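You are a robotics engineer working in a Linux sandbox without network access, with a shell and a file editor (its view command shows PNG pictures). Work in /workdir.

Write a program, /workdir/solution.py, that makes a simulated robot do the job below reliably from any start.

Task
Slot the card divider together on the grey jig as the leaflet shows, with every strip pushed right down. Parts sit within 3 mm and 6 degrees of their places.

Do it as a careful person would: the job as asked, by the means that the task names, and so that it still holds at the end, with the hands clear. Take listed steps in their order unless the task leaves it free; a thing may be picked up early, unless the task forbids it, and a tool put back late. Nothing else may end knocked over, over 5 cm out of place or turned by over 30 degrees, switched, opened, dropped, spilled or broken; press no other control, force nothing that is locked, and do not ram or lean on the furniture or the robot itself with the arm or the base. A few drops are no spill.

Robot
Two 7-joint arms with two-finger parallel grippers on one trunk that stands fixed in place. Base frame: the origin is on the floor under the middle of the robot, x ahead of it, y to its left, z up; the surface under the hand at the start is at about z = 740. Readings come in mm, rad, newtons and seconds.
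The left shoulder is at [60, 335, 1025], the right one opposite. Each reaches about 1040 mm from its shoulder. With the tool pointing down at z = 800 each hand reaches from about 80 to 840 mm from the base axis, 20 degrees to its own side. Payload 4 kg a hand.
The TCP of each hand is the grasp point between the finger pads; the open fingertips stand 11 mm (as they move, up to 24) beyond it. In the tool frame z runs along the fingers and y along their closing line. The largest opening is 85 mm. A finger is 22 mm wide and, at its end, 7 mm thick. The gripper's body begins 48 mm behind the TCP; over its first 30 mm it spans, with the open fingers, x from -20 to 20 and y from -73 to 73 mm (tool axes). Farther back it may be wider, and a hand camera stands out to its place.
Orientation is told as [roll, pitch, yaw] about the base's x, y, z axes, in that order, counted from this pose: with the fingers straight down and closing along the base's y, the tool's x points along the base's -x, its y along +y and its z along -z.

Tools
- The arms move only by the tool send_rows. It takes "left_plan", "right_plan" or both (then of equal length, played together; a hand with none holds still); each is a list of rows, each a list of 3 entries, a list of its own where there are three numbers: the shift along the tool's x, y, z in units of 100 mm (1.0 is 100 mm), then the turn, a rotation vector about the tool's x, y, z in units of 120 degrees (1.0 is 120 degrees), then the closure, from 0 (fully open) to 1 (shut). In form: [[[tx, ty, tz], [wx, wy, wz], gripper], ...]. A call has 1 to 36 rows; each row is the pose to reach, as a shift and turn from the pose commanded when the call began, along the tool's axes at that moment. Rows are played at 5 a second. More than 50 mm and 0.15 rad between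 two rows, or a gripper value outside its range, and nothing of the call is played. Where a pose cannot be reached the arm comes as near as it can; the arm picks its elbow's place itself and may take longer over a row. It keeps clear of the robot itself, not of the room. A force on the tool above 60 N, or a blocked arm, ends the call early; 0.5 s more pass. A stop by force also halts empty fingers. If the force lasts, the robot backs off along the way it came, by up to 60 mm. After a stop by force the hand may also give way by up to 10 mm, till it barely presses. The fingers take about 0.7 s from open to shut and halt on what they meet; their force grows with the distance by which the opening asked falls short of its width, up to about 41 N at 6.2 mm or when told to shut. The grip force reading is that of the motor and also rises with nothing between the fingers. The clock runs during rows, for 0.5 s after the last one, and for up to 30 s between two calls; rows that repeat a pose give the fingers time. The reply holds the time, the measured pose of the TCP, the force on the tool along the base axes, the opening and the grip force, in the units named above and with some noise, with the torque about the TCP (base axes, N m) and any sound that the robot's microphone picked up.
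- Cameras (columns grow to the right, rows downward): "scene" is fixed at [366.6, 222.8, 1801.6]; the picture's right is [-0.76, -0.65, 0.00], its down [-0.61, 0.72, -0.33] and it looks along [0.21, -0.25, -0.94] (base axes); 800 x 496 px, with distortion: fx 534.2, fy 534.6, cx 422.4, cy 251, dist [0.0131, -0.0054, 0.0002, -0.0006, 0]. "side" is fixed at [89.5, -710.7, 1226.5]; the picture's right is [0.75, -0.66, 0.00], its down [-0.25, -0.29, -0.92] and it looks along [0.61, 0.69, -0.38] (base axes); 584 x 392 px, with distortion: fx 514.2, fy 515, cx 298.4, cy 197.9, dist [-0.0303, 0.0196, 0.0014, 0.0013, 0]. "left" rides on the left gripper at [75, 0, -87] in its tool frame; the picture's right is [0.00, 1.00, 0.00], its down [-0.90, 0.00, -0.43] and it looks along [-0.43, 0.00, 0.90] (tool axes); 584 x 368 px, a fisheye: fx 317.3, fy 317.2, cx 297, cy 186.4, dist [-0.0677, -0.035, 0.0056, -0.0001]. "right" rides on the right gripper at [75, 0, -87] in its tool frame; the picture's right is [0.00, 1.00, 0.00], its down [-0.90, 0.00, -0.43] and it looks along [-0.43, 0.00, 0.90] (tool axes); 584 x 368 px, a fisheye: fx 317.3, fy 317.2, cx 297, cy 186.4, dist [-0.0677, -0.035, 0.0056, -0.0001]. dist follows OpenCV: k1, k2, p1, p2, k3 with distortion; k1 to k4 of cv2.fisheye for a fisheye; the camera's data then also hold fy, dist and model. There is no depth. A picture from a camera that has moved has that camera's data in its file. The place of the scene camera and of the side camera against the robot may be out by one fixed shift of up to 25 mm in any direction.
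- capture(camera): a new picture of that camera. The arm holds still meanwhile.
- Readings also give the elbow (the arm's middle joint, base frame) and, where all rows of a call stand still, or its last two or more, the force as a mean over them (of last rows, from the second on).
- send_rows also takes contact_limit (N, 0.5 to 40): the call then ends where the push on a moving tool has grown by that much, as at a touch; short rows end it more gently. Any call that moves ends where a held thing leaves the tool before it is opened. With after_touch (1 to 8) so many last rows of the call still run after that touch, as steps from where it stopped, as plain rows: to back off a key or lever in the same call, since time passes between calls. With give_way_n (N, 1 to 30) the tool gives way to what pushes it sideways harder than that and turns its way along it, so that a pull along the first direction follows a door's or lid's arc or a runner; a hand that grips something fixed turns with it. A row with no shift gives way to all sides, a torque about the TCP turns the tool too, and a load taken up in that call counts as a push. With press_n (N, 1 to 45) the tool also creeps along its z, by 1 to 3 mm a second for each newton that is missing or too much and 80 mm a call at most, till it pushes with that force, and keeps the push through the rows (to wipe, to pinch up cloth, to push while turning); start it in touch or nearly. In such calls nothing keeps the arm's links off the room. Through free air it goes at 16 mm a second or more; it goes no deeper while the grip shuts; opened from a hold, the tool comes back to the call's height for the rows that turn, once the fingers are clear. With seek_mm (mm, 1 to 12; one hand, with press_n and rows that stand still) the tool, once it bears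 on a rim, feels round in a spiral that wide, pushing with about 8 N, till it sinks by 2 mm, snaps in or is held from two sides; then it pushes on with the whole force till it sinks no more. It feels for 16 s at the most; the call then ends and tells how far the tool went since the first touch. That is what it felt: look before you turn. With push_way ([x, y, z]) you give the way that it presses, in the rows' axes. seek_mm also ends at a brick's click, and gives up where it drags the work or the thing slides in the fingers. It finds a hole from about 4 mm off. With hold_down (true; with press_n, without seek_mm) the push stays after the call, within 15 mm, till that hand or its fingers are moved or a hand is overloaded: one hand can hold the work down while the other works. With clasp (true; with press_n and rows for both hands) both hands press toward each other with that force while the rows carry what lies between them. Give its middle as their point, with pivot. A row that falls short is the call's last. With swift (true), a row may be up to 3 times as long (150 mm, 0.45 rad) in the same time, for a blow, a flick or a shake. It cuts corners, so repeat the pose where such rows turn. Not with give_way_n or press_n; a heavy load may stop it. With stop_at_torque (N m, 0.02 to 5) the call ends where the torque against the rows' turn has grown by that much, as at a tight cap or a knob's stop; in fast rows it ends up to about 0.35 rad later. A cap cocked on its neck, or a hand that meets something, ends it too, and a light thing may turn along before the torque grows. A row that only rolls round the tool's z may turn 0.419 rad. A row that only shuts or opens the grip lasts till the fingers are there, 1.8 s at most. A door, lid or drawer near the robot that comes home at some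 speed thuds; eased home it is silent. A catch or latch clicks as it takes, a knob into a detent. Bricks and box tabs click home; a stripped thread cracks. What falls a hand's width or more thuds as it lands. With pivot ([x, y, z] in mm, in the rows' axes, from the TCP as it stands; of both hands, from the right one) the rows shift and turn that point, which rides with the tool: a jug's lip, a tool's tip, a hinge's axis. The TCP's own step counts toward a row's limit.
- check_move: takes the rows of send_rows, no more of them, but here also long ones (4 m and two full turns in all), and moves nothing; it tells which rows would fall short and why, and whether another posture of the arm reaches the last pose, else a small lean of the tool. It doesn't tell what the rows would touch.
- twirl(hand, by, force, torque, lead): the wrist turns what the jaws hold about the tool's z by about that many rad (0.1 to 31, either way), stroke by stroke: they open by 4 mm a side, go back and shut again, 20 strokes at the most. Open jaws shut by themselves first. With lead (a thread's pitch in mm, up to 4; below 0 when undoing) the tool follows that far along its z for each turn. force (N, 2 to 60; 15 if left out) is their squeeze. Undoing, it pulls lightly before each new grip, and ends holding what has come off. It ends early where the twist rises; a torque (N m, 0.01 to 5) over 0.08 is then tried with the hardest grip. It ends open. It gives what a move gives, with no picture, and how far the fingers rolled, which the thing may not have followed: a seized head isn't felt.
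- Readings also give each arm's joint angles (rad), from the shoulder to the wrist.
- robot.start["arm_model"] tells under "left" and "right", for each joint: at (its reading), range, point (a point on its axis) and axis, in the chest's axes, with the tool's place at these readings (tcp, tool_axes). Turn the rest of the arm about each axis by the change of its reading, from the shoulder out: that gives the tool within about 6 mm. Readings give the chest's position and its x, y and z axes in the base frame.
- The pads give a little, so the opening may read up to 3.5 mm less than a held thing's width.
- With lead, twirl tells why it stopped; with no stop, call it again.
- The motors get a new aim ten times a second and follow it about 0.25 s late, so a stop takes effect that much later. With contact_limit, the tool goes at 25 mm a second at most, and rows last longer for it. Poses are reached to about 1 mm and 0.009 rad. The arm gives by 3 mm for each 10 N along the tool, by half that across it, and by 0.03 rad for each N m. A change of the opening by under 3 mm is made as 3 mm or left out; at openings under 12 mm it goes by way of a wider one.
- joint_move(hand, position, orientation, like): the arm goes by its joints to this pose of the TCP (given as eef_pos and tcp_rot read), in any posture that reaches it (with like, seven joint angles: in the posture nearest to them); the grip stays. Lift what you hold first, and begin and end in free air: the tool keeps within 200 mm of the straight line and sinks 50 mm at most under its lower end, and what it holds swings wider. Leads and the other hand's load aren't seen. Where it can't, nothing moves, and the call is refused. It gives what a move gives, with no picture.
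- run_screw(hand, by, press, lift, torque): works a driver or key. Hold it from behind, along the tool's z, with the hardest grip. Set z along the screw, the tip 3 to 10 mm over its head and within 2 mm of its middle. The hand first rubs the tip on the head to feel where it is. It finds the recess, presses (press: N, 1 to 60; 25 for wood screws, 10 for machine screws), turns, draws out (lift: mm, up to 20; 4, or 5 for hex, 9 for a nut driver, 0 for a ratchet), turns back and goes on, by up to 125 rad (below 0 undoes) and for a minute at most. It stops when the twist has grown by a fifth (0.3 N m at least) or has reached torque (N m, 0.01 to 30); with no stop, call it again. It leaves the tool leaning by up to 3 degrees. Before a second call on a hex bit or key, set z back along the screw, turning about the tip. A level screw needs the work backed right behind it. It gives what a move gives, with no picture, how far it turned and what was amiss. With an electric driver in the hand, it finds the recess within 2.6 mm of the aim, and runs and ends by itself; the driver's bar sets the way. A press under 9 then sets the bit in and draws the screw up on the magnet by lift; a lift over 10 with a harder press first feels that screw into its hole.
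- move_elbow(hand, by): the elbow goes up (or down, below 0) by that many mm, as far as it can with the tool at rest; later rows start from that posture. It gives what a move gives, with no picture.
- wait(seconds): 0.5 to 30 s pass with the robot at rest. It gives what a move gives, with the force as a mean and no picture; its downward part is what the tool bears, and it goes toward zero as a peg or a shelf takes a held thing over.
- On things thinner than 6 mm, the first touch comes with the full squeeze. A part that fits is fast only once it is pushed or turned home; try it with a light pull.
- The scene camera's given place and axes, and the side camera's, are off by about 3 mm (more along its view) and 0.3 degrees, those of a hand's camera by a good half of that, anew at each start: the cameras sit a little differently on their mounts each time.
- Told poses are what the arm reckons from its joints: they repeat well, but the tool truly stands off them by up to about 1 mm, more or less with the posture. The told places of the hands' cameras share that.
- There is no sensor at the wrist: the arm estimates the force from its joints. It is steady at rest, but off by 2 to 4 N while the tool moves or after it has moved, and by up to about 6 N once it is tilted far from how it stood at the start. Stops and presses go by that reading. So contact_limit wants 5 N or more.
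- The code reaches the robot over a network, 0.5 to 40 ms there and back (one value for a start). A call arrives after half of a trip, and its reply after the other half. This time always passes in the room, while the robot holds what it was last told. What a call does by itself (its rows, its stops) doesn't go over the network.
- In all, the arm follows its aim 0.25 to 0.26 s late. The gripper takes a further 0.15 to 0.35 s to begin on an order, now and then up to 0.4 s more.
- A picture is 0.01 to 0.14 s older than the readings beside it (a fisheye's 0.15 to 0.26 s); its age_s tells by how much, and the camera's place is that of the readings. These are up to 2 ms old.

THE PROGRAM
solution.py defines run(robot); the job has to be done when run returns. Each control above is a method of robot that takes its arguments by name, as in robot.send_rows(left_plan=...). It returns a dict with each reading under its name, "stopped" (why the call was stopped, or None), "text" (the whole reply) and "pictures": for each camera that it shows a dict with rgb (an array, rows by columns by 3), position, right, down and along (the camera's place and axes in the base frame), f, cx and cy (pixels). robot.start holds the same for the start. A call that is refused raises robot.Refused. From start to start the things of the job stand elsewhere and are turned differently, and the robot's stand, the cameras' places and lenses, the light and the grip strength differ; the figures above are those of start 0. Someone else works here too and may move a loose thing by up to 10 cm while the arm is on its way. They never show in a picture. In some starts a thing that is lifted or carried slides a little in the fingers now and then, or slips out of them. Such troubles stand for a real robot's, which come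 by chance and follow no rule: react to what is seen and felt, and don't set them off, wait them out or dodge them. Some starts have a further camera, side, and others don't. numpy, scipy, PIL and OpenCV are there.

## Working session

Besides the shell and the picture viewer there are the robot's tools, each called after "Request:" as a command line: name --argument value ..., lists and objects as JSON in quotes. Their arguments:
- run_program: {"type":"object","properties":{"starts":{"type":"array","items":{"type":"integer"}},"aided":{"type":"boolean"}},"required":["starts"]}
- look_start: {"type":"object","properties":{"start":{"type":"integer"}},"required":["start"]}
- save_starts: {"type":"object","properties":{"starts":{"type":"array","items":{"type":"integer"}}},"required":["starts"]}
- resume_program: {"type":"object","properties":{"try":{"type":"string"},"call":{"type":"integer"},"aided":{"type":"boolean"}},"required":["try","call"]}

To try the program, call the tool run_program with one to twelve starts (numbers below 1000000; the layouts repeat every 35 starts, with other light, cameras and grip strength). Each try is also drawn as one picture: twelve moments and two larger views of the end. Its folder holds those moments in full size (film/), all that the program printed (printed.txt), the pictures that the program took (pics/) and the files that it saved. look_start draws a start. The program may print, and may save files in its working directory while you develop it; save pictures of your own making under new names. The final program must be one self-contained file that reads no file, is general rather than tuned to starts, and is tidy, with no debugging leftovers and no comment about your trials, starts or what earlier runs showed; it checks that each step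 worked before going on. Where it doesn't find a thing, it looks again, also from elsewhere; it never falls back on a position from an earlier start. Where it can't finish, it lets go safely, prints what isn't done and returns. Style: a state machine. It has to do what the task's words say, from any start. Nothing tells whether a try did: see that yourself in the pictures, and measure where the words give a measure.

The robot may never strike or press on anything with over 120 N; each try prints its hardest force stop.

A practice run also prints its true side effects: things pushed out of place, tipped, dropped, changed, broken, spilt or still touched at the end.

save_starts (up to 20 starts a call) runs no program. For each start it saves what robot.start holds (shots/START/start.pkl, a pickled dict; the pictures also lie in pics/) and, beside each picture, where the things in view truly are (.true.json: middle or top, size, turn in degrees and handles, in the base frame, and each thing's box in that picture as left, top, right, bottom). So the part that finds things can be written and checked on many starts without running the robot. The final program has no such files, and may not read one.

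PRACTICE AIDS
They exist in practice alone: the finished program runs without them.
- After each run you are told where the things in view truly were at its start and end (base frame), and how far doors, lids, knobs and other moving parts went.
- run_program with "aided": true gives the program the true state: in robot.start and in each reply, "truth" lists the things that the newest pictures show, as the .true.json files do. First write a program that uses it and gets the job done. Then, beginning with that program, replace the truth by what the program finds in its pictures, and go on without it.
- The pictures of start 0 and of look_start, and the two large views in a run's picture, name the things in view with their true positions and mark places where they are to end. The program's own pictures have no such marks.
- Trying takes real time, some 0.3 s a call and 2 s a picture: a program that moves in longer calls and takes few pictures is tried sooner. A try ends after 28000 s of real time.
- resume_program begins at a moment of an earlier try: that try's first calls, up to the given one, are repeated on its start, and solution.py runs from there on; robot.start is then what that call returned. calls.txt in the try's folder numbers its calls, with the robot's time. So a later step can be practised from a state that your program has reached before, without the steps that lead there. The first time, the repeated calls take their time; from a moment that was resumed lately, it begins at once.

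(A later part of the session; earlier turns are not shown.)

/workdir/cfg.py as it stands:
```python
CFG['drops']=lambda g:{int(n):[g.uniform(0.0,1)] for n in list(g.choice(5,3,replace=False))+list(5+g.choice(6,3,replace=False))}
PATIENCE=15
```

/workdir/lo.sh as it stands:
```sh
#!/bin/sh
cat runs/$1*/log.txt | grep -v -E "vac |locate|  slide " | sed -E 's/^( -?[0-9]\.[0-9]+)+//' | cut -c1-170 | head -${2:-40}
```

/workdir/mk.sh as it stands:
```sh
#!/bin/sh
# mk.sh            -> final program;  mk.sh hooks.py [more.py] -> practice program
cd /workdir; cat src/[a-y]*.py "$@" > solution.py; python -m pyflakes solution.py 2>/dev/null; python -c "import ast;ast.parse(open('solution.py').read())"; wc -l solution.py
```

```bash
cd /workdir; for r in 053 054 055; do echo == $r; ./lo.sh $r 24 | grep -v -E "^(plan|SLIDE_OUT|NEXT|PICK|CARRY)"; done; echo; awk '/^NEXT_STRIP n=0 /{f=1} /^TAKE n=0 t=286/{f=0} f' runs/051_start444/log.txt | sed -E 's/^( -?[0-9]\.[0-9]+)+//' | cut -c1-190
```

```text
== 053
TAKE n=5 t=579 cpu=3
    pinch (array([ -7.,  19., -36.]), 'op 28', 'tilt', array([-26.,   3.,   0.]), 'head 140')
    shut w 0.0
SEARCH n=5 t=596 cpu=6
    strip #2-6 0.21 [ 733.6 -316.2  782.2] yaw 1.0 pitch -3.1 up 9.8 | true [752.0, -324.0, 781.0] yaw 0 tilt 0 z [746.0, 816.0] mid [ 692. -327.  822.]
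 [unw r]    strip #7-11 0.10 [ 534.8 -332.1  778.7] yaw -0.0 pitch -0.5 up 7.7 | true [600.0, -325.0, 781.0] yaw 0 tilt 0 z [746.0, 816.0] mid [ 389. -355.  740.]
    strip #12-16 0.18 [ 697.9 -319.4  788.3] yaw 0.7 pitch -7.7 up 15.9 | true [714.0, -324.0, 781.0] yaw 0 tilt 0 z [746.0, 816.0] mid [ 656. -326.  740.]
    strip #17-21 0.47 [521.9  61.3 816.2] yaw -89.0 pitch -5.7 up 5.8 | true [521.0, 62.0, 818.0] yaw -89 tilt 5 z [774.0, 861.0] mid [519. -34. 740.]
TAKE n=5 t=705 cpu=32
    pinch (array([  0., -66.,  40.]), 'op 17', 'tilt', array([-1.,  6.,  0.]), 'head 181')
    shut w 2.9
SET_DOWN n=5 t=722 cpu=32
    lowered dz -1.4
    hold #25 m 1.00 sink -0.0 tilt -0.0 (519.2 60.8 893.1 | -89.62) true [519.0, 61.0, 893.0] yaw -90.0 tilt 0 z [858.0, 929.0]
INSERT n=5 t=765 cpu=34
    lowered dz -0.1
    hold #26 m 1.00 sink 0.1 tilt 0.1 (518.2 60.3 794.8 | -89.98) true [518.0, 61.0, 795.0] yaw -90.0 tilt 0 z [760.0, 830.0]
PRESS n=5 t=779 cpu=35
VERIFY n=5 t=786 cpu=35
END todo 6 t 786.5 shift [array([-3.72,  1.69,  3.21]), array([-1.35,  0.75, -0.64])] [('(673.2 303.6 740.0 | 4.48)', '(676.5 304.9 740.0 | 4.30)'), ('(656.1 -325.8 740.0
== 054
TAKE n=2 t=686 cpu=2
    pinch (array([-10., -10., -29.]), 'op 40', 'tilt', array([ 1., 13.,  0.]), 'head 91')
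    shut w 19.2
LAY_FLAT n=2 t=715 cpu=19
    stop l  the force on the tool changed by as much as  at [401.2 236.8 798.9] goal [400.48 237.32 793.21] F [1.  0.4 2.4] w 3.2
SEARCH n=2 t=729 cpu=19
    strip #2-6 1.80 [408.3 244.4 741.7] yaw 89.5 pitch 0.1 up 90.5 | true [409.0, 243.0, 741.0] yaw 89 tilt 90 z [740.0, 743.0] mid [410. 260. 766.]
    corner #7 (315.5 504.0 740.0 | 129.27) guess (290.1 470.0 740.0 | 135.00)
    drag [-0.  0.  0.] [-47. 250.   0.] press
    drag [-0.  0.  0.] [-5. 11.  0.] press
TAKE n=2 t=820 cpu=37
    pinch (array([ -5., 105.,  39.]), 'op 24', 'tilt', array([-70.,   1.,   0.]), 'head 179')
    shut w 6.8
SET_DOWN n=2 t=834 cpu=41
    lowered dz -0.4
 [unw l]CARRY n=2 t=874 cpu=42
    hold #13 m 1.00 sink 0.2 tilt 0.0 (508.5 -81.3 849.2 | 0.07) true [508.0, -81.0, 849.0] yaw 0.0 tilt 0 z [814.0, 884.0]
INSERT n=2 t=877 cpu=42
== 055
TAKE n=0 t=239 cpu=2
    pinch (array([  7.,  86., -36.]), 'op 28', 'tilt', array([-14., -62.,   0.]), 'head 266')
    shut w 7.7
LAY_FLAT n=0 t=261 cpu=11
    stop l  the force on the tool changed by as much as  at [384.7 202.5 803.9] goal [384.43 203.32 793.21] F [ 1.  -1.9  2.2] w 2.9
SEARCH n=0 t=274 cpu=11
 [unw l]    strip #2-6 1.42 [469.3 218.5 742.8] yaw -95.6 pitch -0.1 up 90.3 | true [469.0, 218.0, 741.0] yaw 265 tilt 90 z [740.0, 743.0] mid [470. 225. 771.]
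    corner #7 (304.7 440.3 740.0 | 134.28) guess (294.1 436.0 740.0 | 135.00)
    drag [0. 0. 0.] [-118.  217.    0.] press
    drag [0. 0. 0.] [-13.  14.   0.] press
TAKE n=0 t=373 cpu=29
    pinch (array([  5., -76.,  39.]), 'op 24', 'tilt', array([-70.,   7.,   0.]), 'head 174')
    shut w 6.7
SET_DOWN n=0 t=386 cpu=31
    lowered dz -1.1
    hold #14 m 1.00 sink -0.1 tilt 0.0 (540.8 -133.0 849.1 | 0.70) true [541.0, -132.0, 849.0] yaw 1.0 tilt 0 z [813.0, 885.0]
INSERT n=0 t=432 cpu=33

NEXT_STRIP n=0 t=88 cpu=8
    locate #9 (466.0 -134.0 740.5 | 0.58) 0.61 true [465.0, -134.0, 763.0] yaw 1.0 tilt 0 z [740.0, 786.0]
    locate #10 (684.1 196.0 740.0 | -4.35) 0.74 true [684.0, 196.0, 755.0] yaw -4.0 tilt 0 z [740.0, 770.0]
    slide 0.0 0.73 (608.3 201.8 781.0 | -4.35) true [608.0, 201.0, 781.0] yaw -4.0 tilt 0 z [746.0, 816.0]
PICK n=0 t=103 cpu=9
CARRY n=0 t=111 cpu=9
  FORCED DROP 0 0.23 [542.2 118.8 883.2]
SEARCH n=0 t=114 cpu=9
    locate #12 (660.3 197.3 740.0 | -4.35) 0.63 true [660.0, 196.0, 755.0] yaw -4.0 tilt 0 z [740.0, 770.0]
    locate #13 (465.6 -133.7 739.8 | 0.51) 0.57 true [465.0, -134.0, 763.0] yaw 1.0 tilt 0 z [740.0, 786.0]
    strip #14-18 1.15 [546.8 196.2 757.1] yaw -4.3 pitch 0.3 up 63.0 | true [547.0, 196.0, 757.0] yaw -4 tilt 63 z [740.0, 775.0] mid [542. 118. 850.]
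TAKE n=0 t=143 cpu=16
    pinch (array([  -9., -113.,   34.]), 'op 33', 'tilt', array([24., 16.,  0.]), 'head 62')
    shut w 13.6
SET_DOWN n=0 t=174 cpu=30
    lowered dz -4.8
NEXT_STRIP n=0 t=193 cpu=30
    locate #19 (465.4 -134.0 740.0 | 0.54) 0.61 true [465.0, -134.0, 763.0] yaw 1.0 tilt 0 z [740.0, 786.0]
    vac #20 3.46
    locate #20 (653.4 204.6 736.5 | -2.88) 0.00 true [720.0, 168.0, 755.0] yaw -20.0 tilt 0 z [740.0, 770.0]
    locate #20 (682.8 199.3 730.0 | -7.83) 0.05 true [720.0, 168.0, 755.0] yaw -20.0 tilt 0 z [740.0, 770.0]
    locate #21 (720.9 170.3 740.0 | -20.11) 0.60 true [720.0, 168.0, 755.0] yaw -20.0 tilt 0 z [740.0, 770.0]
    locate #22 (720.9 170.3 740.0 | -20.11) 0.58 true [720.0, 168.0, 755.0] yaw -20.0 tilt 0 z [740.0, 770.0]
    slide -5.2 -0.06 (647.7 191.5 781.0 | -20.11) true [684.0, 181.0, 781.0] yaw -20.0 tilt 0 z [746.0, 816.0]
SEARCH n=0 t=211 cpu=34
    locate #23 (719.9 169.8 740.0 | -20.11) 0.62 true [720.0, 168.0, 755.0] yaw -20.0 tilt 0 z [740.0, 770.0]
    locate #24 (465.6 -134.1 740.5 | 0.65) 0.56 true [465.0, -134.0, 763.0] yaw 1.0 tilt 0 z [740.0, 786.0]
    strip #25-29 1.40 [614.6 213.8 761.9] yaw 171.4 pitch 8.0 up 87.3 | true [615.0, 213.0, 760.0] yaw -9 tilt 88 z [740.0, 781.0] mid [648. 192. 781.]
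TAKE n=0 t=239 cpu=40
    pinch None
    drag [ -7. -35.  53.] [-137.  -39.    0.] push
SEARCH n=0 t=259 cpu=42
    locate #30 (720.2 169.4 741.0 | -20.11) 0.70 true [720.0, 168.0, 755.0] yaw -20.0 tilt 0 z [740.0, 770.0]
    locate #31 (465.5 -134.4 740.5 | 0.76) 0.50 true [465.0, -134.0, 763.0] yaw 1.0 tilt 0 z [740.0, 786.0]
    strip #32-36 1.40 [581.9 207.9 746.4] yaw 175.3 pitch 0.7 up 87.1 | true [582.0, 207.0, 745.0] yaw -5 tilt 87 z [740.0, 750.0] mid [519. 186. 762.]
NEXT_STRIP n=0 t=547 cpu=87
    locate #64 (466.1 -133.8 739.8 | 0.61) 0.57 true [465.0, -134.0, 763.0] yaw 1.0 tilt 0 z [740.0, 786.0]
    locate #65 (720.4 169.0 740.0 | -19.94) 0.72 true [720.0, 168.0, 755.0] yaw -20.0 tilt 0 z [740.0, 770.0]
    slide 0.0 0.73 (649.0 195.0 781.0 | -19.94) true [649.0, 195.0, 781.0] yaw 160.0 tilt 0 z [746.0, 816.0]
PICK n=0 t=558 cpu=89
CARRY n=0 t=567 cpu=89
    hold #67 m 1.00 sink -0.1 tilt -0.0 (541.8 -132.9 849.6 | 0.81) true [542.0, -133.0, 850.0] yaw 181.0 tilt 0 z [814.0, 885.0]
INSERT n=0 t=570 cpu=89
    lowered dz -0.1
    hold #68 m 1.00 sink -0.3 tilt 0.0 (541.9 -132.9 795.1 | 0.41) true [542.0, -133.0, 795.0] yaw 180.0 tilt 0 z [760.0, 830.0]
PRESS n=0 t=592 cpu=90
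VERIFY n=0 t=599 cpu=90
    locate #69 (465.7 -133.8 740.0 | 0.67) 0.61 true [465.0, -134.0, 763.0] yaw 1.0 tilt 0 z [740.0, 786.0]
NEXT_STRIP n=1 t=602 cpu=90
    locate #70 (652.7 170.7 740.0 | -19.72) 0.71 true [653.0, 170.0, 755.0] yaw -20.0 tilt 0 z [740.0, 770.0]
    slide -0.7 0.74 (616.6 182.8 781.0 | -19.72) true [617.0, 183.0, 781.0] yaw -20.0 tilt 0 z [746.0, 816.0]
PICK n=1 t=605 cpu=91
CARRY n=1 t=612 cpu=91
    hold #72 m 1.00 sink 0.0 tilt -0.0 (502.6 -132.9 848.6 | 0.81) true [503.0, -133.0, 849.0] yaw 1.0 tilt 0 z [813.0, 884.0]
INSERT n=1 t=616 cpu=92
    lowered dz -0.0
    hold #73 m 1.00 sink -0.0 tilt 0.2 (504.1 -133.0 795.0 | 0.53) true [504.0, -133.0, 795.0] yaw 1.0 tilt 0 z [760.0, 830.0]
PRESS n=1 t=636 cpu=92
VERIFY n=1 t=643 cpu=92
    locate #74 (466.4 -133.7 740.5 | 0.52) 0.58 true [465.0, -134.0, 763.0] yaw 1.0 tilt 0 z [740.0, 786.0]
NEXT_STRIP n=2 t=646 cpu=93
    locate #75 (650.9 171.3 740.0 | -19.72) 0.69 true [651.0, 170.0, 755.0] yaw -20.0 tilt 0 z [740.0, 770.0]
    slide -1.0 0.72 (650.5 170.4 781.0 | -19.72) true [651.0, 170.0, 781.0] yaw -20.0 tilt 0 z [746.0, 816.0]
PICK n=2 t=649 cpu=94
CARRY n=2 t=656 cpu=94
  FORCED DROP 2 0.16 [539.6 170.  865.7]
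SEARCH n=2 t=658 cpu=94
    locate #77 (650.9 171.3 740.0 | -19.72) 0.67 true [651.0, 170.0, 755.0] yaw -20.0 tilt 0 z [740.0, 770.0]
    locate #78 (465.5 -134.2 741.2 | 0.67) 0.52 true [465.0, -134.0, 763.0] yaw 1.0 tilt 0 z [740.0, 786.0]
    strip #79-83 0.77 [641.6 165.8 776.3] yaw -20.2 pitch -0.4 up 37.3 | true [641.0, 164.0, 775.0] yaw -20 tilt 37 z [746.0, 804.0] mid [540. 171. 832.]
TAKE n=2 t=687 cpu=102
    pinch None
    drag [ 16. 141.  29.] [-215.  -96.    0.] push
SEARCH n=2 t=730 cpu=122
    vac #84 11.48
    locate #84 (636.5 163.0 739.5 | -16.31) 0.00 true [536.0, 176.0, 755.0] yaw 11.0 tilt 0 z [740.0, 770.0]
    locate #84 (536.6 176.5 740.0 | 11.29) 0.69 true [536.0, 176.0, 755.0] yaw 11.0 tilt 0 z [740.0, 770.0]
    locate #85 (465.3 -135.0 739.5 | 0.67) 0.45 true [465.0, -134.0, 763.0] yaw 1.0 tilt 0 z [740.0, 786.0]
    locate #85 (465.6 -134.9 740.0 | 0.63) 0.50 true [465.0, -134.0, 763.0] yaw 1.0 tilt 0 z [740.0, 786.0]
    vac #88 2.62
    strip #86-90 0.66 [513.3 134.7 774.6] yaw 11.2 pitch 0.1 up 39.6 | true [513.0, 134.0, 775.0] yaw 11 tilt 37 z [746.0, 804.0] mid [492.  99. 776.]
TAKE n=2 t=756 cpu=133
    pinch (array([  0., -29.,  40.]), 'op 17', 'tilt', array([  8., -39.,   0.]), 'head 281')
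    shut w 3.2
SET_DOWN n=2 t=773 cpu=133
    lowered dz -1.6
NEXT_STRIP n=2 t=792 cpu=133
    locate #91 (465.8 -133.8 740.2 | 0.55) 0.58 true [465.0, -134.0, 763.0] yaw 1.0 tilt 0 z [740.0, 786.0]
    locate #92 (536.3 176.1 740.0 | 11.50) 0.71 true [536.0, 176.0, 755.0] yaw 11.0 tilt 0 z [740.0, 770.0]
    slide -1.0 0.72 (462.0 160.0 781.0 | 11.50) true [462.0, 161.0, 781.0] yaw 11.0 tilt 0 z [746.0, 816.0]
PICK n=2 t=803 cpu=135
CARRY n=2 t=810 cpu=135
    hold #94 m 1.00 sink -0.0 tilt -0.0 (466.7 -134.0 848.9 | 0.70) true [466.0, -133.0, 849.0] yaw 1.0 tilt 0 z [814.0, 884.0]
INSERT n=2 t=813 cpu=135
    lowered dz 0.7
    hold #95 m 1.00 sink 0.1 tilt 0.3 (465.6 -135.1 795.6 | 0.41) true [465.0, -134.0, 796.0] yaw 1.0 tilt 0 z [760.0, 832.0]
PRESS n=2 t=835 cpu=136
VERIFY n=2 t=842 cpu=136
    locate #96 (466.2 -134.2 739.8 | 0.49) 0.56 true [465.0, -134.0, 763.0] yaw 1.0 tilt 0 z [740.0, 786.0]
NEXT_STRIP n=3 t=845 cpu=137
    locate #97 (535.1 176.2 740.0 | 11.50) 0.68 true [535.0, 176.0, 755.0] yaw 12.0 tilt 0 z [740.0, 770.0]
    slide 0.0 0.74 (572.4 183.8 781.0 | 11.50) true [572.0, 184.0, 781.0] yaw 12.0 tilt 0 z [746.0, 816.0]
PICK n=3 t=848 cpu=137
CARRY n=3 t=856 cpu=138
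    hold #99 m 1.00 sink -0.1 tilt 0.0 (428.4 -134.6 848.8 | 0.58) true [428.0, -135.0, 849.0] yaw 1.0 tilt 0 z [813.0, 884.0]
INSERT n=3 t=860 cpu=138
    lowered dz -0.1
    hold #100 m 1.00 sink -0.2 tilt -0.0 (427.9 -134.8 795.0 | 0.18) true [428.0, -135.0, 795.0] yaw 0.0 tilt 0 z [760.0, 830.0]
PRESS n=3 t=881 cpu=139
VERIFY n=3 t=889 cpu=139
    locate #101 (465.9 -133.3 740.5 | 0.72) 0.57 true [465.0, -134.0, 763.0] yaw 1.0 tilt 0 z [740.0, 786.0]
NEXT_STRIP n=4 t=892 cpu=139
    locate #102 (535.4 176.7 741.5 | 11.50) 0.74 true [535.0, 176.0, 755.0] yaw 12.0 tilt 0 z [740.0, 770.0]
    slide 0.0 0.70 (609.9 191.8 781.0 | 11.50) true [609.0, 191.0, 781.0] yaw 12.0 tilt 0 z [746.0, 816.0]
PICK n=4 t=895 cpu=140
CARRY n=4 t=902 cpu=140
  FORCED DROP 4 0.12 [478.1 191.4 868.2]
SEARCH n=4 t=904 cpu=140
    locate #104 (534.8 176.8 741.5 | 11.44) 0.76 true [535.0, 176.0, 755.0] yaw 11.0 tilt 0 z [740.0, 770.0]
    locate #105 (465.5 -133.5 740.8 | 0.72) 0.56 true [465.0, -134.0, 763.0] yaw 1.0 tilt 0 z [740.0, 786.0]
    vac #107 1.43
    vac #108 2.91
    strip #106-110 0.60 [533.3 197.9 778.1] yaw 11.4 pitch -0.1 up 50.1 | true [533.0, 197.0, 778.0] yaw 11 tilt 48 z [753.0, 803.0] mid [478. 192. 834.]
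TAKE n=4 t=930 cpu=148
    pinch (array([ 0.,  0., 40.]), 'op 17', 'tilt', array([ 10., -49.,   0.]), 'head 281')
    shut w 2.9
SET_DOWN n=4 t=947 cpu=148
    lowered dz -0.0
NEXT_STRIP n=4 t=966 cpu=148
    locate #111 (466.1 -133.5 740.0 | 0.56) 0.55 true [465.0, -134.0, 763.0] yaw 1.0 tilt 0 z [740.0, 786.0]
    locate #112 (534.6 176.7 742.5 | 11.50) 0.74 true [535.0, 176.0, 755.0] yaw 12.0 tilt 0 z [740.0, 770.0]
    slide -1.8 0.69 (460.5 159.8 781.0 | 11.50) true [461.0, 159.0, 781.0] yaw 12.0 tilt 0 z [746.0, 816.0]
PICK n=4 t=977 cpu=150
CARRY n=4 t=984 cpu=150
    hold #114 m 1.00 sink 0.3 tilt -0.0 (389.7 -134.6 847.7 | 0.81) true [390.0, -135.0, 848.0] yaw 1.0 tilt 0 z [813.0, 883.0]
INSERT n=4 t=987 cpu=150
    lowered dz -0.4
    hold #115 m 1.00 sink 0.1 tilt 0.0 (389.7 -133.7 794.8 | 0.81) true [389.0, -134.0, 795.0] yaw 1.0 tilt 0 z [760.0, 830.0]
PRESS n=4 t=1008 cpu=151
VERIFY n=4 t=1016 cpu=151
    locate #116 (465.6 -134.0 740.8 | 0.44) 0.58 true [465.0, -134.0, 763.0] yaw 1.0 tilt 0 z [740.0, 786.0]
NEXT_STRIP n=5 t=1019 cpu=151
    locate #117 (464.8 -133.6 739.0 | 0.74) 0.51 true [465.0, -134.0, 763.0] yaw 1.0 tilt 0 z [740.0, 786.0]
    locate #118 (678.4 -423.2 740.0 | 0.02) 0.68 true [678.0, -425.0, 755.0] yaw 0.0 tilt 0 z [740.0, 770.0]
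    slide 0.0 0.65 (583.4 -423.2 781.0 | 0.02) true [583.0, -425.0, 781.0] yaw 0.0 tilt 0 z [746.0, 816.0]
PICK n=5 t=1032 cpu=153
CARRY n=5 t=1040 cpu=153
    hold #120 m 1.00 sink -0.2 tilt -0.1 (464.0 -38.2 893.4 | -89.39) true [464.0, -39.0, 894.0] yaw -90.0 tilt 0 z [858.0, 929.0]
INSERT n=5 t=1044 cpu=153
    lowered dz -0.2
    hold #121 m 1.00 sink -0.1 tilt -0.2 (464.1 -38.7 794.7 | -89.39) true [464.0, -39.0, 795.0] yaw -89.0 tilt 0 z [760.0, 830.0]
PRESS n=5 t=1057 cpu=154
VERIFY n=5 t=1064 cpu=154
    locate #122 (464.8 -134.0 739.0 | 0.86) 0.51 true [465.0, -134.0, 763.0] yaw 1.0 tilt 0 z [740.0, 786.0]
NEXT_STRIP n=6 t=1067 cpu=154
    locate #123 (653.2 -423.0 741.5 | 0.09) 0.65 true [653.0, -424.0, 755.0] yaw 0.0 tilt 0 z [740.0, 770.0]
    slide 0.0 0.66 (596.2 -423.1 781.0 | 0.09) true [596.0, -425.0, 781.0] yaw 0.0 tilt 0 z [746.0, 816.0]
PICK n=6 t=1072 cpu=155
CARRY n=6 t=1079 cpu=155
  FORCED DROP 6 0.99 [ 484.6 -228.4  927.2]
SEARCH n=6 t=1084 cpu=155
    locate #125 (652.1 -422.6 740.0 | 0.30) 0.69 true [652.0, -424.0, 755.0] yaw 0.0 tilt 0 z [740.0, 770.0]
    locate #126 (463.9 -134.0 739.0 | 0.79) 0.37 true [465.0, -134.0, 763.0] yaw 1.0 tilt 0 z [740.0, 786.0]
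    locate #126 (466.5 -133.3 739.0 | 0.69) 0.38 true [465.0, -134.0, 763.0] yaw 1.0 tilt 0 z [740.0, 786.0]
    strip #127-131 0.63 [ 465.6 -228.3  795. ] yaw -89.3 pitch 0.0 up 0.0 | true [466.0, -229.0, 795.0] yaw -89 tilt 0 z [760.0, 830.0] mid [ 466. -229.  893.]
PRESS n=6 t=1108 cpu=158
VERIFY n=6 t=1115 cpu=158
    locate #132 (464.8 -133.7 739.0 | 0.82) 0.47 true [465.0, -134.0, 763.0] yaw 1.0 tilt 0 z [740.0, 786.0]
    locate #132 (466.6 -133.2 739.8 | 0.62) 0.47 true [465.0, -134.0, 763.0] yaw 1.0 tilt 0 z [740.0, 786.0]
NEXT_STRIP n=7 t=1118 cpu=160
    locate #133 (652.1 -423.3 741.5 | 0.13) 0.68 true [652.0, -424.0, 755.0] yaw 0.0 tilt 0 z [740.0, 770.0]
    slide 0.0 0.70 (633.1 -423.4 781.0 | 0.13) true [633.0, -424.0, 781.0] yaw 0.0 tilt 0 z [746.0, 816.0]
PICK n=7 t=1124 cpu=160
CARRY n=7 t=1131 cpu=160
    hold #135 m 1.00 sink 0.2 tilt -0.1 (463.8 -77.1 892.0 | -88.99) true [464.0, -78.0, 892.0] yaw -89.0 tilt 0 z [857.0, 927.0]
INSERT n=7 t=1136 cpu=161
    lowered dz -0.3
    hold #136 m 1.00 sink -0.2 tilt -0.3 (464.7 -75.9 795.1 | -89.22) true [465.0, -77.0, 795.0] yaw -89.0 tilt 0 z [760.0, 830.0]
PRESS n=7 t=1150 cpu=162
VERIFY n=7 t=1157 cpu=162
    locate #137 (464.4 -133.9 739.0 | 0.85) 0.42 true [465.0, -134.0, 763.0] yaw 1.0 tilt 0 z [740.0, 786.0]
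    locate #137 (466.6 -133.6 739.2 | 0.72) 0.45 true [465.0, -134.0, 763.0] yaw 1.0 tilt 0 z [740.0, 786.0]
NEXT_STRIP n=8 t=1160 cpu=163
    locate #138 (652.9 -423.3 740.0 | 0.13) 0.69 true [653.0, -424.0, 755.0] yaw 0.0 tilt 0 z [740.0, 770.0]
    slide 0.0 0.67 (671.9 -423.3 781.0 | 0.13) true [672.0, -424.0, 781.0] yaw 0.0 tilt 0 z [746.0, 816.0]
PICK n=8 t=1166 cpu=164
CARRY n=8 t=1173 cpu=164
  FORCED DROP 8 0.94 [ 485.3 -114.1  927. ]
SEARCH n=8 t=1178 cpu=164
    locate #140 (654.4 -422.9 741.0 | 0.13) 0.69 true [653.0, -424.0, 755.0] yaw 0.0 tilt 0 z [740.0, 770.0]
    locate #141 (463.2 -133.2 739.0 | 1.00) 0.39 true [465.0, -134.0, 763.0] yaw 1.0 tilt 0 z [740.0, 786.0]
    locate #141 (463.6 -132.9 738.8 | 1.15) 0.41 true [465.0, -134.0, 763.0] yaw 1.0 tilt 0 z [740.0, 786.0]
    strip #142-146 0.63 [ 465.2 -113.8  795. ] yaw -88.9 pitch 0.0 up 0.0 | true [466.0, -115.0, 795.0] yaw -89 tilt 0 z [760.0, 830.0] mid [ 466. -114.  893.]
PRESS n=8 t=1203 cpu=167
VERIFY n=8 t=1209 cpu=167
    locate #147 (466.6 -133.6 739.0 | 0.67) 0.41 true [465.0, -134.0, 763.0] yaw 1.0 tilt 0 z [740.0, 786.0]
    locate #147 (464.2 -134.3 738.5 | 1.04) 0.40 true [465.0, -134.0, 763.0] yaw 1.0 tilt 0 z [740.0, 786.0]
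NEXT_STRIP n=9 t=1212 cpu=168
    locate #148 (653.1 -423.1 741.5 | 0.11) 0.70 true [653.0, -424.0, 755.0] yaw 0.0 tilt 0 z [740.0, 770.0]
    slide 0.0 0.68 (710.1 -423.0 781.0 | 0.11) true [710.0, -424.0, 781.0] yaw 0.0 tilt 0 z [746.0, 816.0]
PICK n=9 t=1218 cpu=169
CARRY n=9 t=1225 cpu=169
  FORCED DROP 9 0.86 [ 484.8 -153.4  927. ]
SEARCH n=9 t=1231 cpu=169
    locate #150 (653.1 -423.1 740.0 | 0.11) 0.70 true [653.0, -424.0, 755.0] yaw 0.0 tilt 0 z [740.0, 770.0]
    locate #151 (464.0 -133.5 739.0 | 1.09) 0.37 true [465.0, -134.0, 763.0] yaw 1.0 tilt 0 z [740.0, 786.0]
    locate #151 (463.9 -131.7 742.2 | 0.93) 0.36 true [465.0, -134.0, 763.0] yaw 1.0 tilt 0 z [740.0, 786.0]
    strip #152-156 0.90 [ 466.8 -178.6  833.6] yaw 91.0 pitch 0.5 up 90.2 | true [465.0, -180.0, 832.0] yaw -89 tilt 90 z [830.0, 833.0] mid [ 467. -154.  893.]
TAKE n=9 t=1255 cpu=178
    pinch None
    drag [  3. -43.  54.] [-112. -314.    0.] push
SEARCH n=9 t=1294 cpu=189
    locate #157 (653.1 -423.1 740.0 | 0.11) 0.71 true [653.0, -424.0, 755.0] yaw 0.0 tilt 0 z [740.0, 770.0]
    locate #158 (467.1 -134.4 739.5 | 1.02) 0.35 true [465.0, -134.0, 763.0] yaw 1.0 tilt 0 z [740.0, 786.0]
    locate #158 (466.8 -134.5 739.8 | 1.12) 0.36 true [465.0, -134.0, 763.0] yaw 1.0 tilt 0 z [740.0, 786.0]
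    strip #159-163 1.35 [ 422.9 -281.2  771.9] yaw -89.2 pitch 0.1 up 27.3 | true [422.0, -282.0, 772.0] yaw -89 tilt 25 z [740.0, 805.0] mid [ 388. -397.  834.]
TAKE n=9 t=1319 cpu=196
    pinch (array([  5., -85.,  39.]), 'op 24', 'tilt', array([-7., -0.,  0.]), 'head 181')
    shut w 3.2
SET_DOWN n=9 t=1337 cpu=199
    lowered dz -3.6
NEXT_STRIP n=9 t=1359 cpu=199
    locate #164 (467.1 -133.7 739.0 | 0.50) 0.43 true [465.0, -134.0, 763.0] yaw 0.0 tilt 0 z [740.0, 786.0]
    locate #164 (466.7 -133.2 739.2 | 0.62) 0.46 true [465.0, -134.0, 763.0] yaw 0.0 tilt 0 z [740.0, 786.0]
    locate #165 (653.1 -423.1 740.2 | 0.11) 0.70 true [653.0, -424.0, 755.0] yaw 0.0 tilt 0 z [740.0, 770.0]
    slide -1.0 0.59 (558.1 -424.2 781.0 | 0.11) true [558.0, -426.0, 781.0] yaw 0.0 tilt 0 z [746.0, 816.0]
PICK n=9 t=1370 cpu=201
CARRY n=9 t=1376 cpu=201
    hold #167 m 1.00 sink 0.0 tilt -0.1 (467.1 -152.2 892.9 | -89.11) true [466.0, -153.0, 893.0] yaw -89.0 tilt 0 z [857.0, 929.0]
INSERT n=9 t=1381 cpu=202
    lowered dz -0.0
    hold #168 m 1.00 sink 0.0 tilt -0.3 (467.3 -152.1 795.0 | -89.51) true [466.0, -153.0, 795.0] yaw -90.0 tilt 0 z [760.0, 830.0]
PRESS n=9 t=1393 cpu=202
VERIFY n=9 t=1400 cpu=202
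    locate #169 (464.0 -133.6 740.0 | 0.69) 0.42 true [465.0, -134.0, 763.0] yaw 0.0 tilt 0 z [740.0, 786.0]
    locate #169 (464.0 -133.3 739.0 | 0.72) 0.41 true [465.0, -134.0, 763.0] yaw 0.0 tilt 0 z [740.0, 786.0]
NEXT_STRIP n=10 t=1403 cpu=204
    locate #170 (655.0 -423.2 742.5 | 0.16) 0.71 true [653.0, -424.0, 755.0] yaw 0.0 tilt 0 z [740.0, 770.0]
    slide 0.0 0.68 (750.0 -423.0 781.0 | 0.16) true [748.0, -424.0, 781.0] yaw 0.0 tilt 0 z [746.0, 816.0]
PICK n=10 t=1410 cpu=205
CARRY n=10 t=1417 cpu=205
    hold #172 m 1.00 sink 0.2 tilt -0.0 (464.5 -191.2 892.1 | -89.28) true [464.0, -192.0, 892.0] yaw -89.0 tilt 0 z [856.0, 927.0]
INSERT n=10 t=1422 cpu=205
    lowered dz 0.0
    hold #173 m 1.00 sink 0.1 tilt -0.2 (465.4 -190.5 795.1 | -89.28) true [465.0, -191.0, 795.0] yaw -89.0 tilt 0 z [760.0, 830.0]
PRESS n=10 t=1436 cpu=206
VERIFY n=10 t=1444 cpu=206
    locate #174 (466.6 -133.0 738.8 | 0.59) 0.45 true [465.0, -134.0, 763.0] yaw 0.0 tilt 0 z [740.0, 786.0]
    locate #174 (466.8 -133.0 738.8 | 0.50) 0.44 true [465.0, -134.0, 763.0] yaw 0.0 tilt 0 z [740.0, 786.0]
NEXT_STRIP n=11 t=1447 cpu=208
PUT_BACK n=11 t=1447 cpu=208
    vac #175 0.00
    locate #175 (533.8 177.1 741.0 | 11.39) 0.80 true [534.0, 176.0, 755.0] yaw 12.0 tilt 0 z [740.0, 770.0]
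PUT_BACK n=11 t=1467 cpu=208
    vac #176 0.00
    locate #176 (683.3 186.1 742.5 | -3.97) 0.81 true [683.0, 185.0, 755.0] yaw -4.0 tilt 0 z [740.0, 770.0]
    vac #177 0.00
    locate #177 (655.6 -422.7 741.5 | 0.16) 0.75 true [655.0, -424.0, 755.0] yaw 0.0 tilt 0 z [740.0, 770.0]
PUT_BACK n=11 t=1483 cpu=210
    vac #178 0.00
    locate #178 (682.8 186.7 741.5 | -3.97) 0.82 true [683.0, 185.0, 755.0] yaw -4.0 tilt 0 z [740.0, 770.0]
    vac #179 0.00
    locate #179 (678.9 -422.3 741.5 | 0.02) 0.74 true [678.0, -424.0, 755.0] yaw 0.0 tilt 0 z [740.0, 770.0]
    vac #180 0.00
    locate #180 (466.4 -133.1 739.8 | 0.58) 0.46 true [465.0, -134.0, 763.0] yaw 0.0 tilt 0 z [740.0, 786.0]
    vac #180 0.00
    locate #180 (466.2 -133.3 739.0 | 0.48) 0.45 true [465.0, -134.0, 763.0] yaw 0.0 tilt 0 z [740.0, 786.0]
    vac #181 0.00
PUT_BACK n=11 t=1523 cpu=213
    vac #182 0.00
    locate #182 (682.9 185.6 742.5 | -4.03) 0.81 true [683.0, 185.0, 755.0] yaw -4.0 tilt 0 z [740.0, 770.0]
    vac #183 0.00
    locate #183 (679.4 -422.5 741.5 | -0.04) 0.74 true [678.0, -424.0, 755.0] yaw 0.0 tilt 0 z [740.0, 770.0]
    vac #184 0.00
    locate #184 (680.1 -132.7 739.8 | 0.16) 0.43 true [680.0, -133.0, 763.0] yaw 0.0 tilt 0 z [740.0, 786.0]
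    vac #184 0.00
    locate #184 (680.9 -132.3 739.8 | 0.09) 0.44 true [680.0, -133.0, 763.0] yaw 0.0 tilt 0 z [740.0, 786.0]
WITHDRAW n=11 t=1538 cpu=216
END todo 0 t 1542.5 shift [array([-1.12, -0.1 ,  3.9 ]), array([ 1.01, -0.75,  0.48])] [('(682.9 185.6 740.0 | -4.03)', '(684.1 196.0 740.0 | -4.35)'), ('(679.4 -422.5 740.0 | -0.04)', '(678
```

```bash
cd /workdir; cp -r src old/src_ctx9b; ./mk.sh hooks.py cfg.py; grep -n "SLIDE_OUT\|slide_out" sq.py | head -5
```

```text
1617 solution.py
3:A=dict(NEXT_STRIP='n',PICK='p',CARRY='c',INSERT='i',PRESS='P',VERIFY='v',SET_DOWN='D',SEARCH='S',TAKE='T',SLIDE_OUT='o',DRAW_JIG_NEAR='J',PUT_BACK='B',GIVE_UP='GIVEUP',WITHDRAW='',SURVEY='s',CALIBRATE='C')
```

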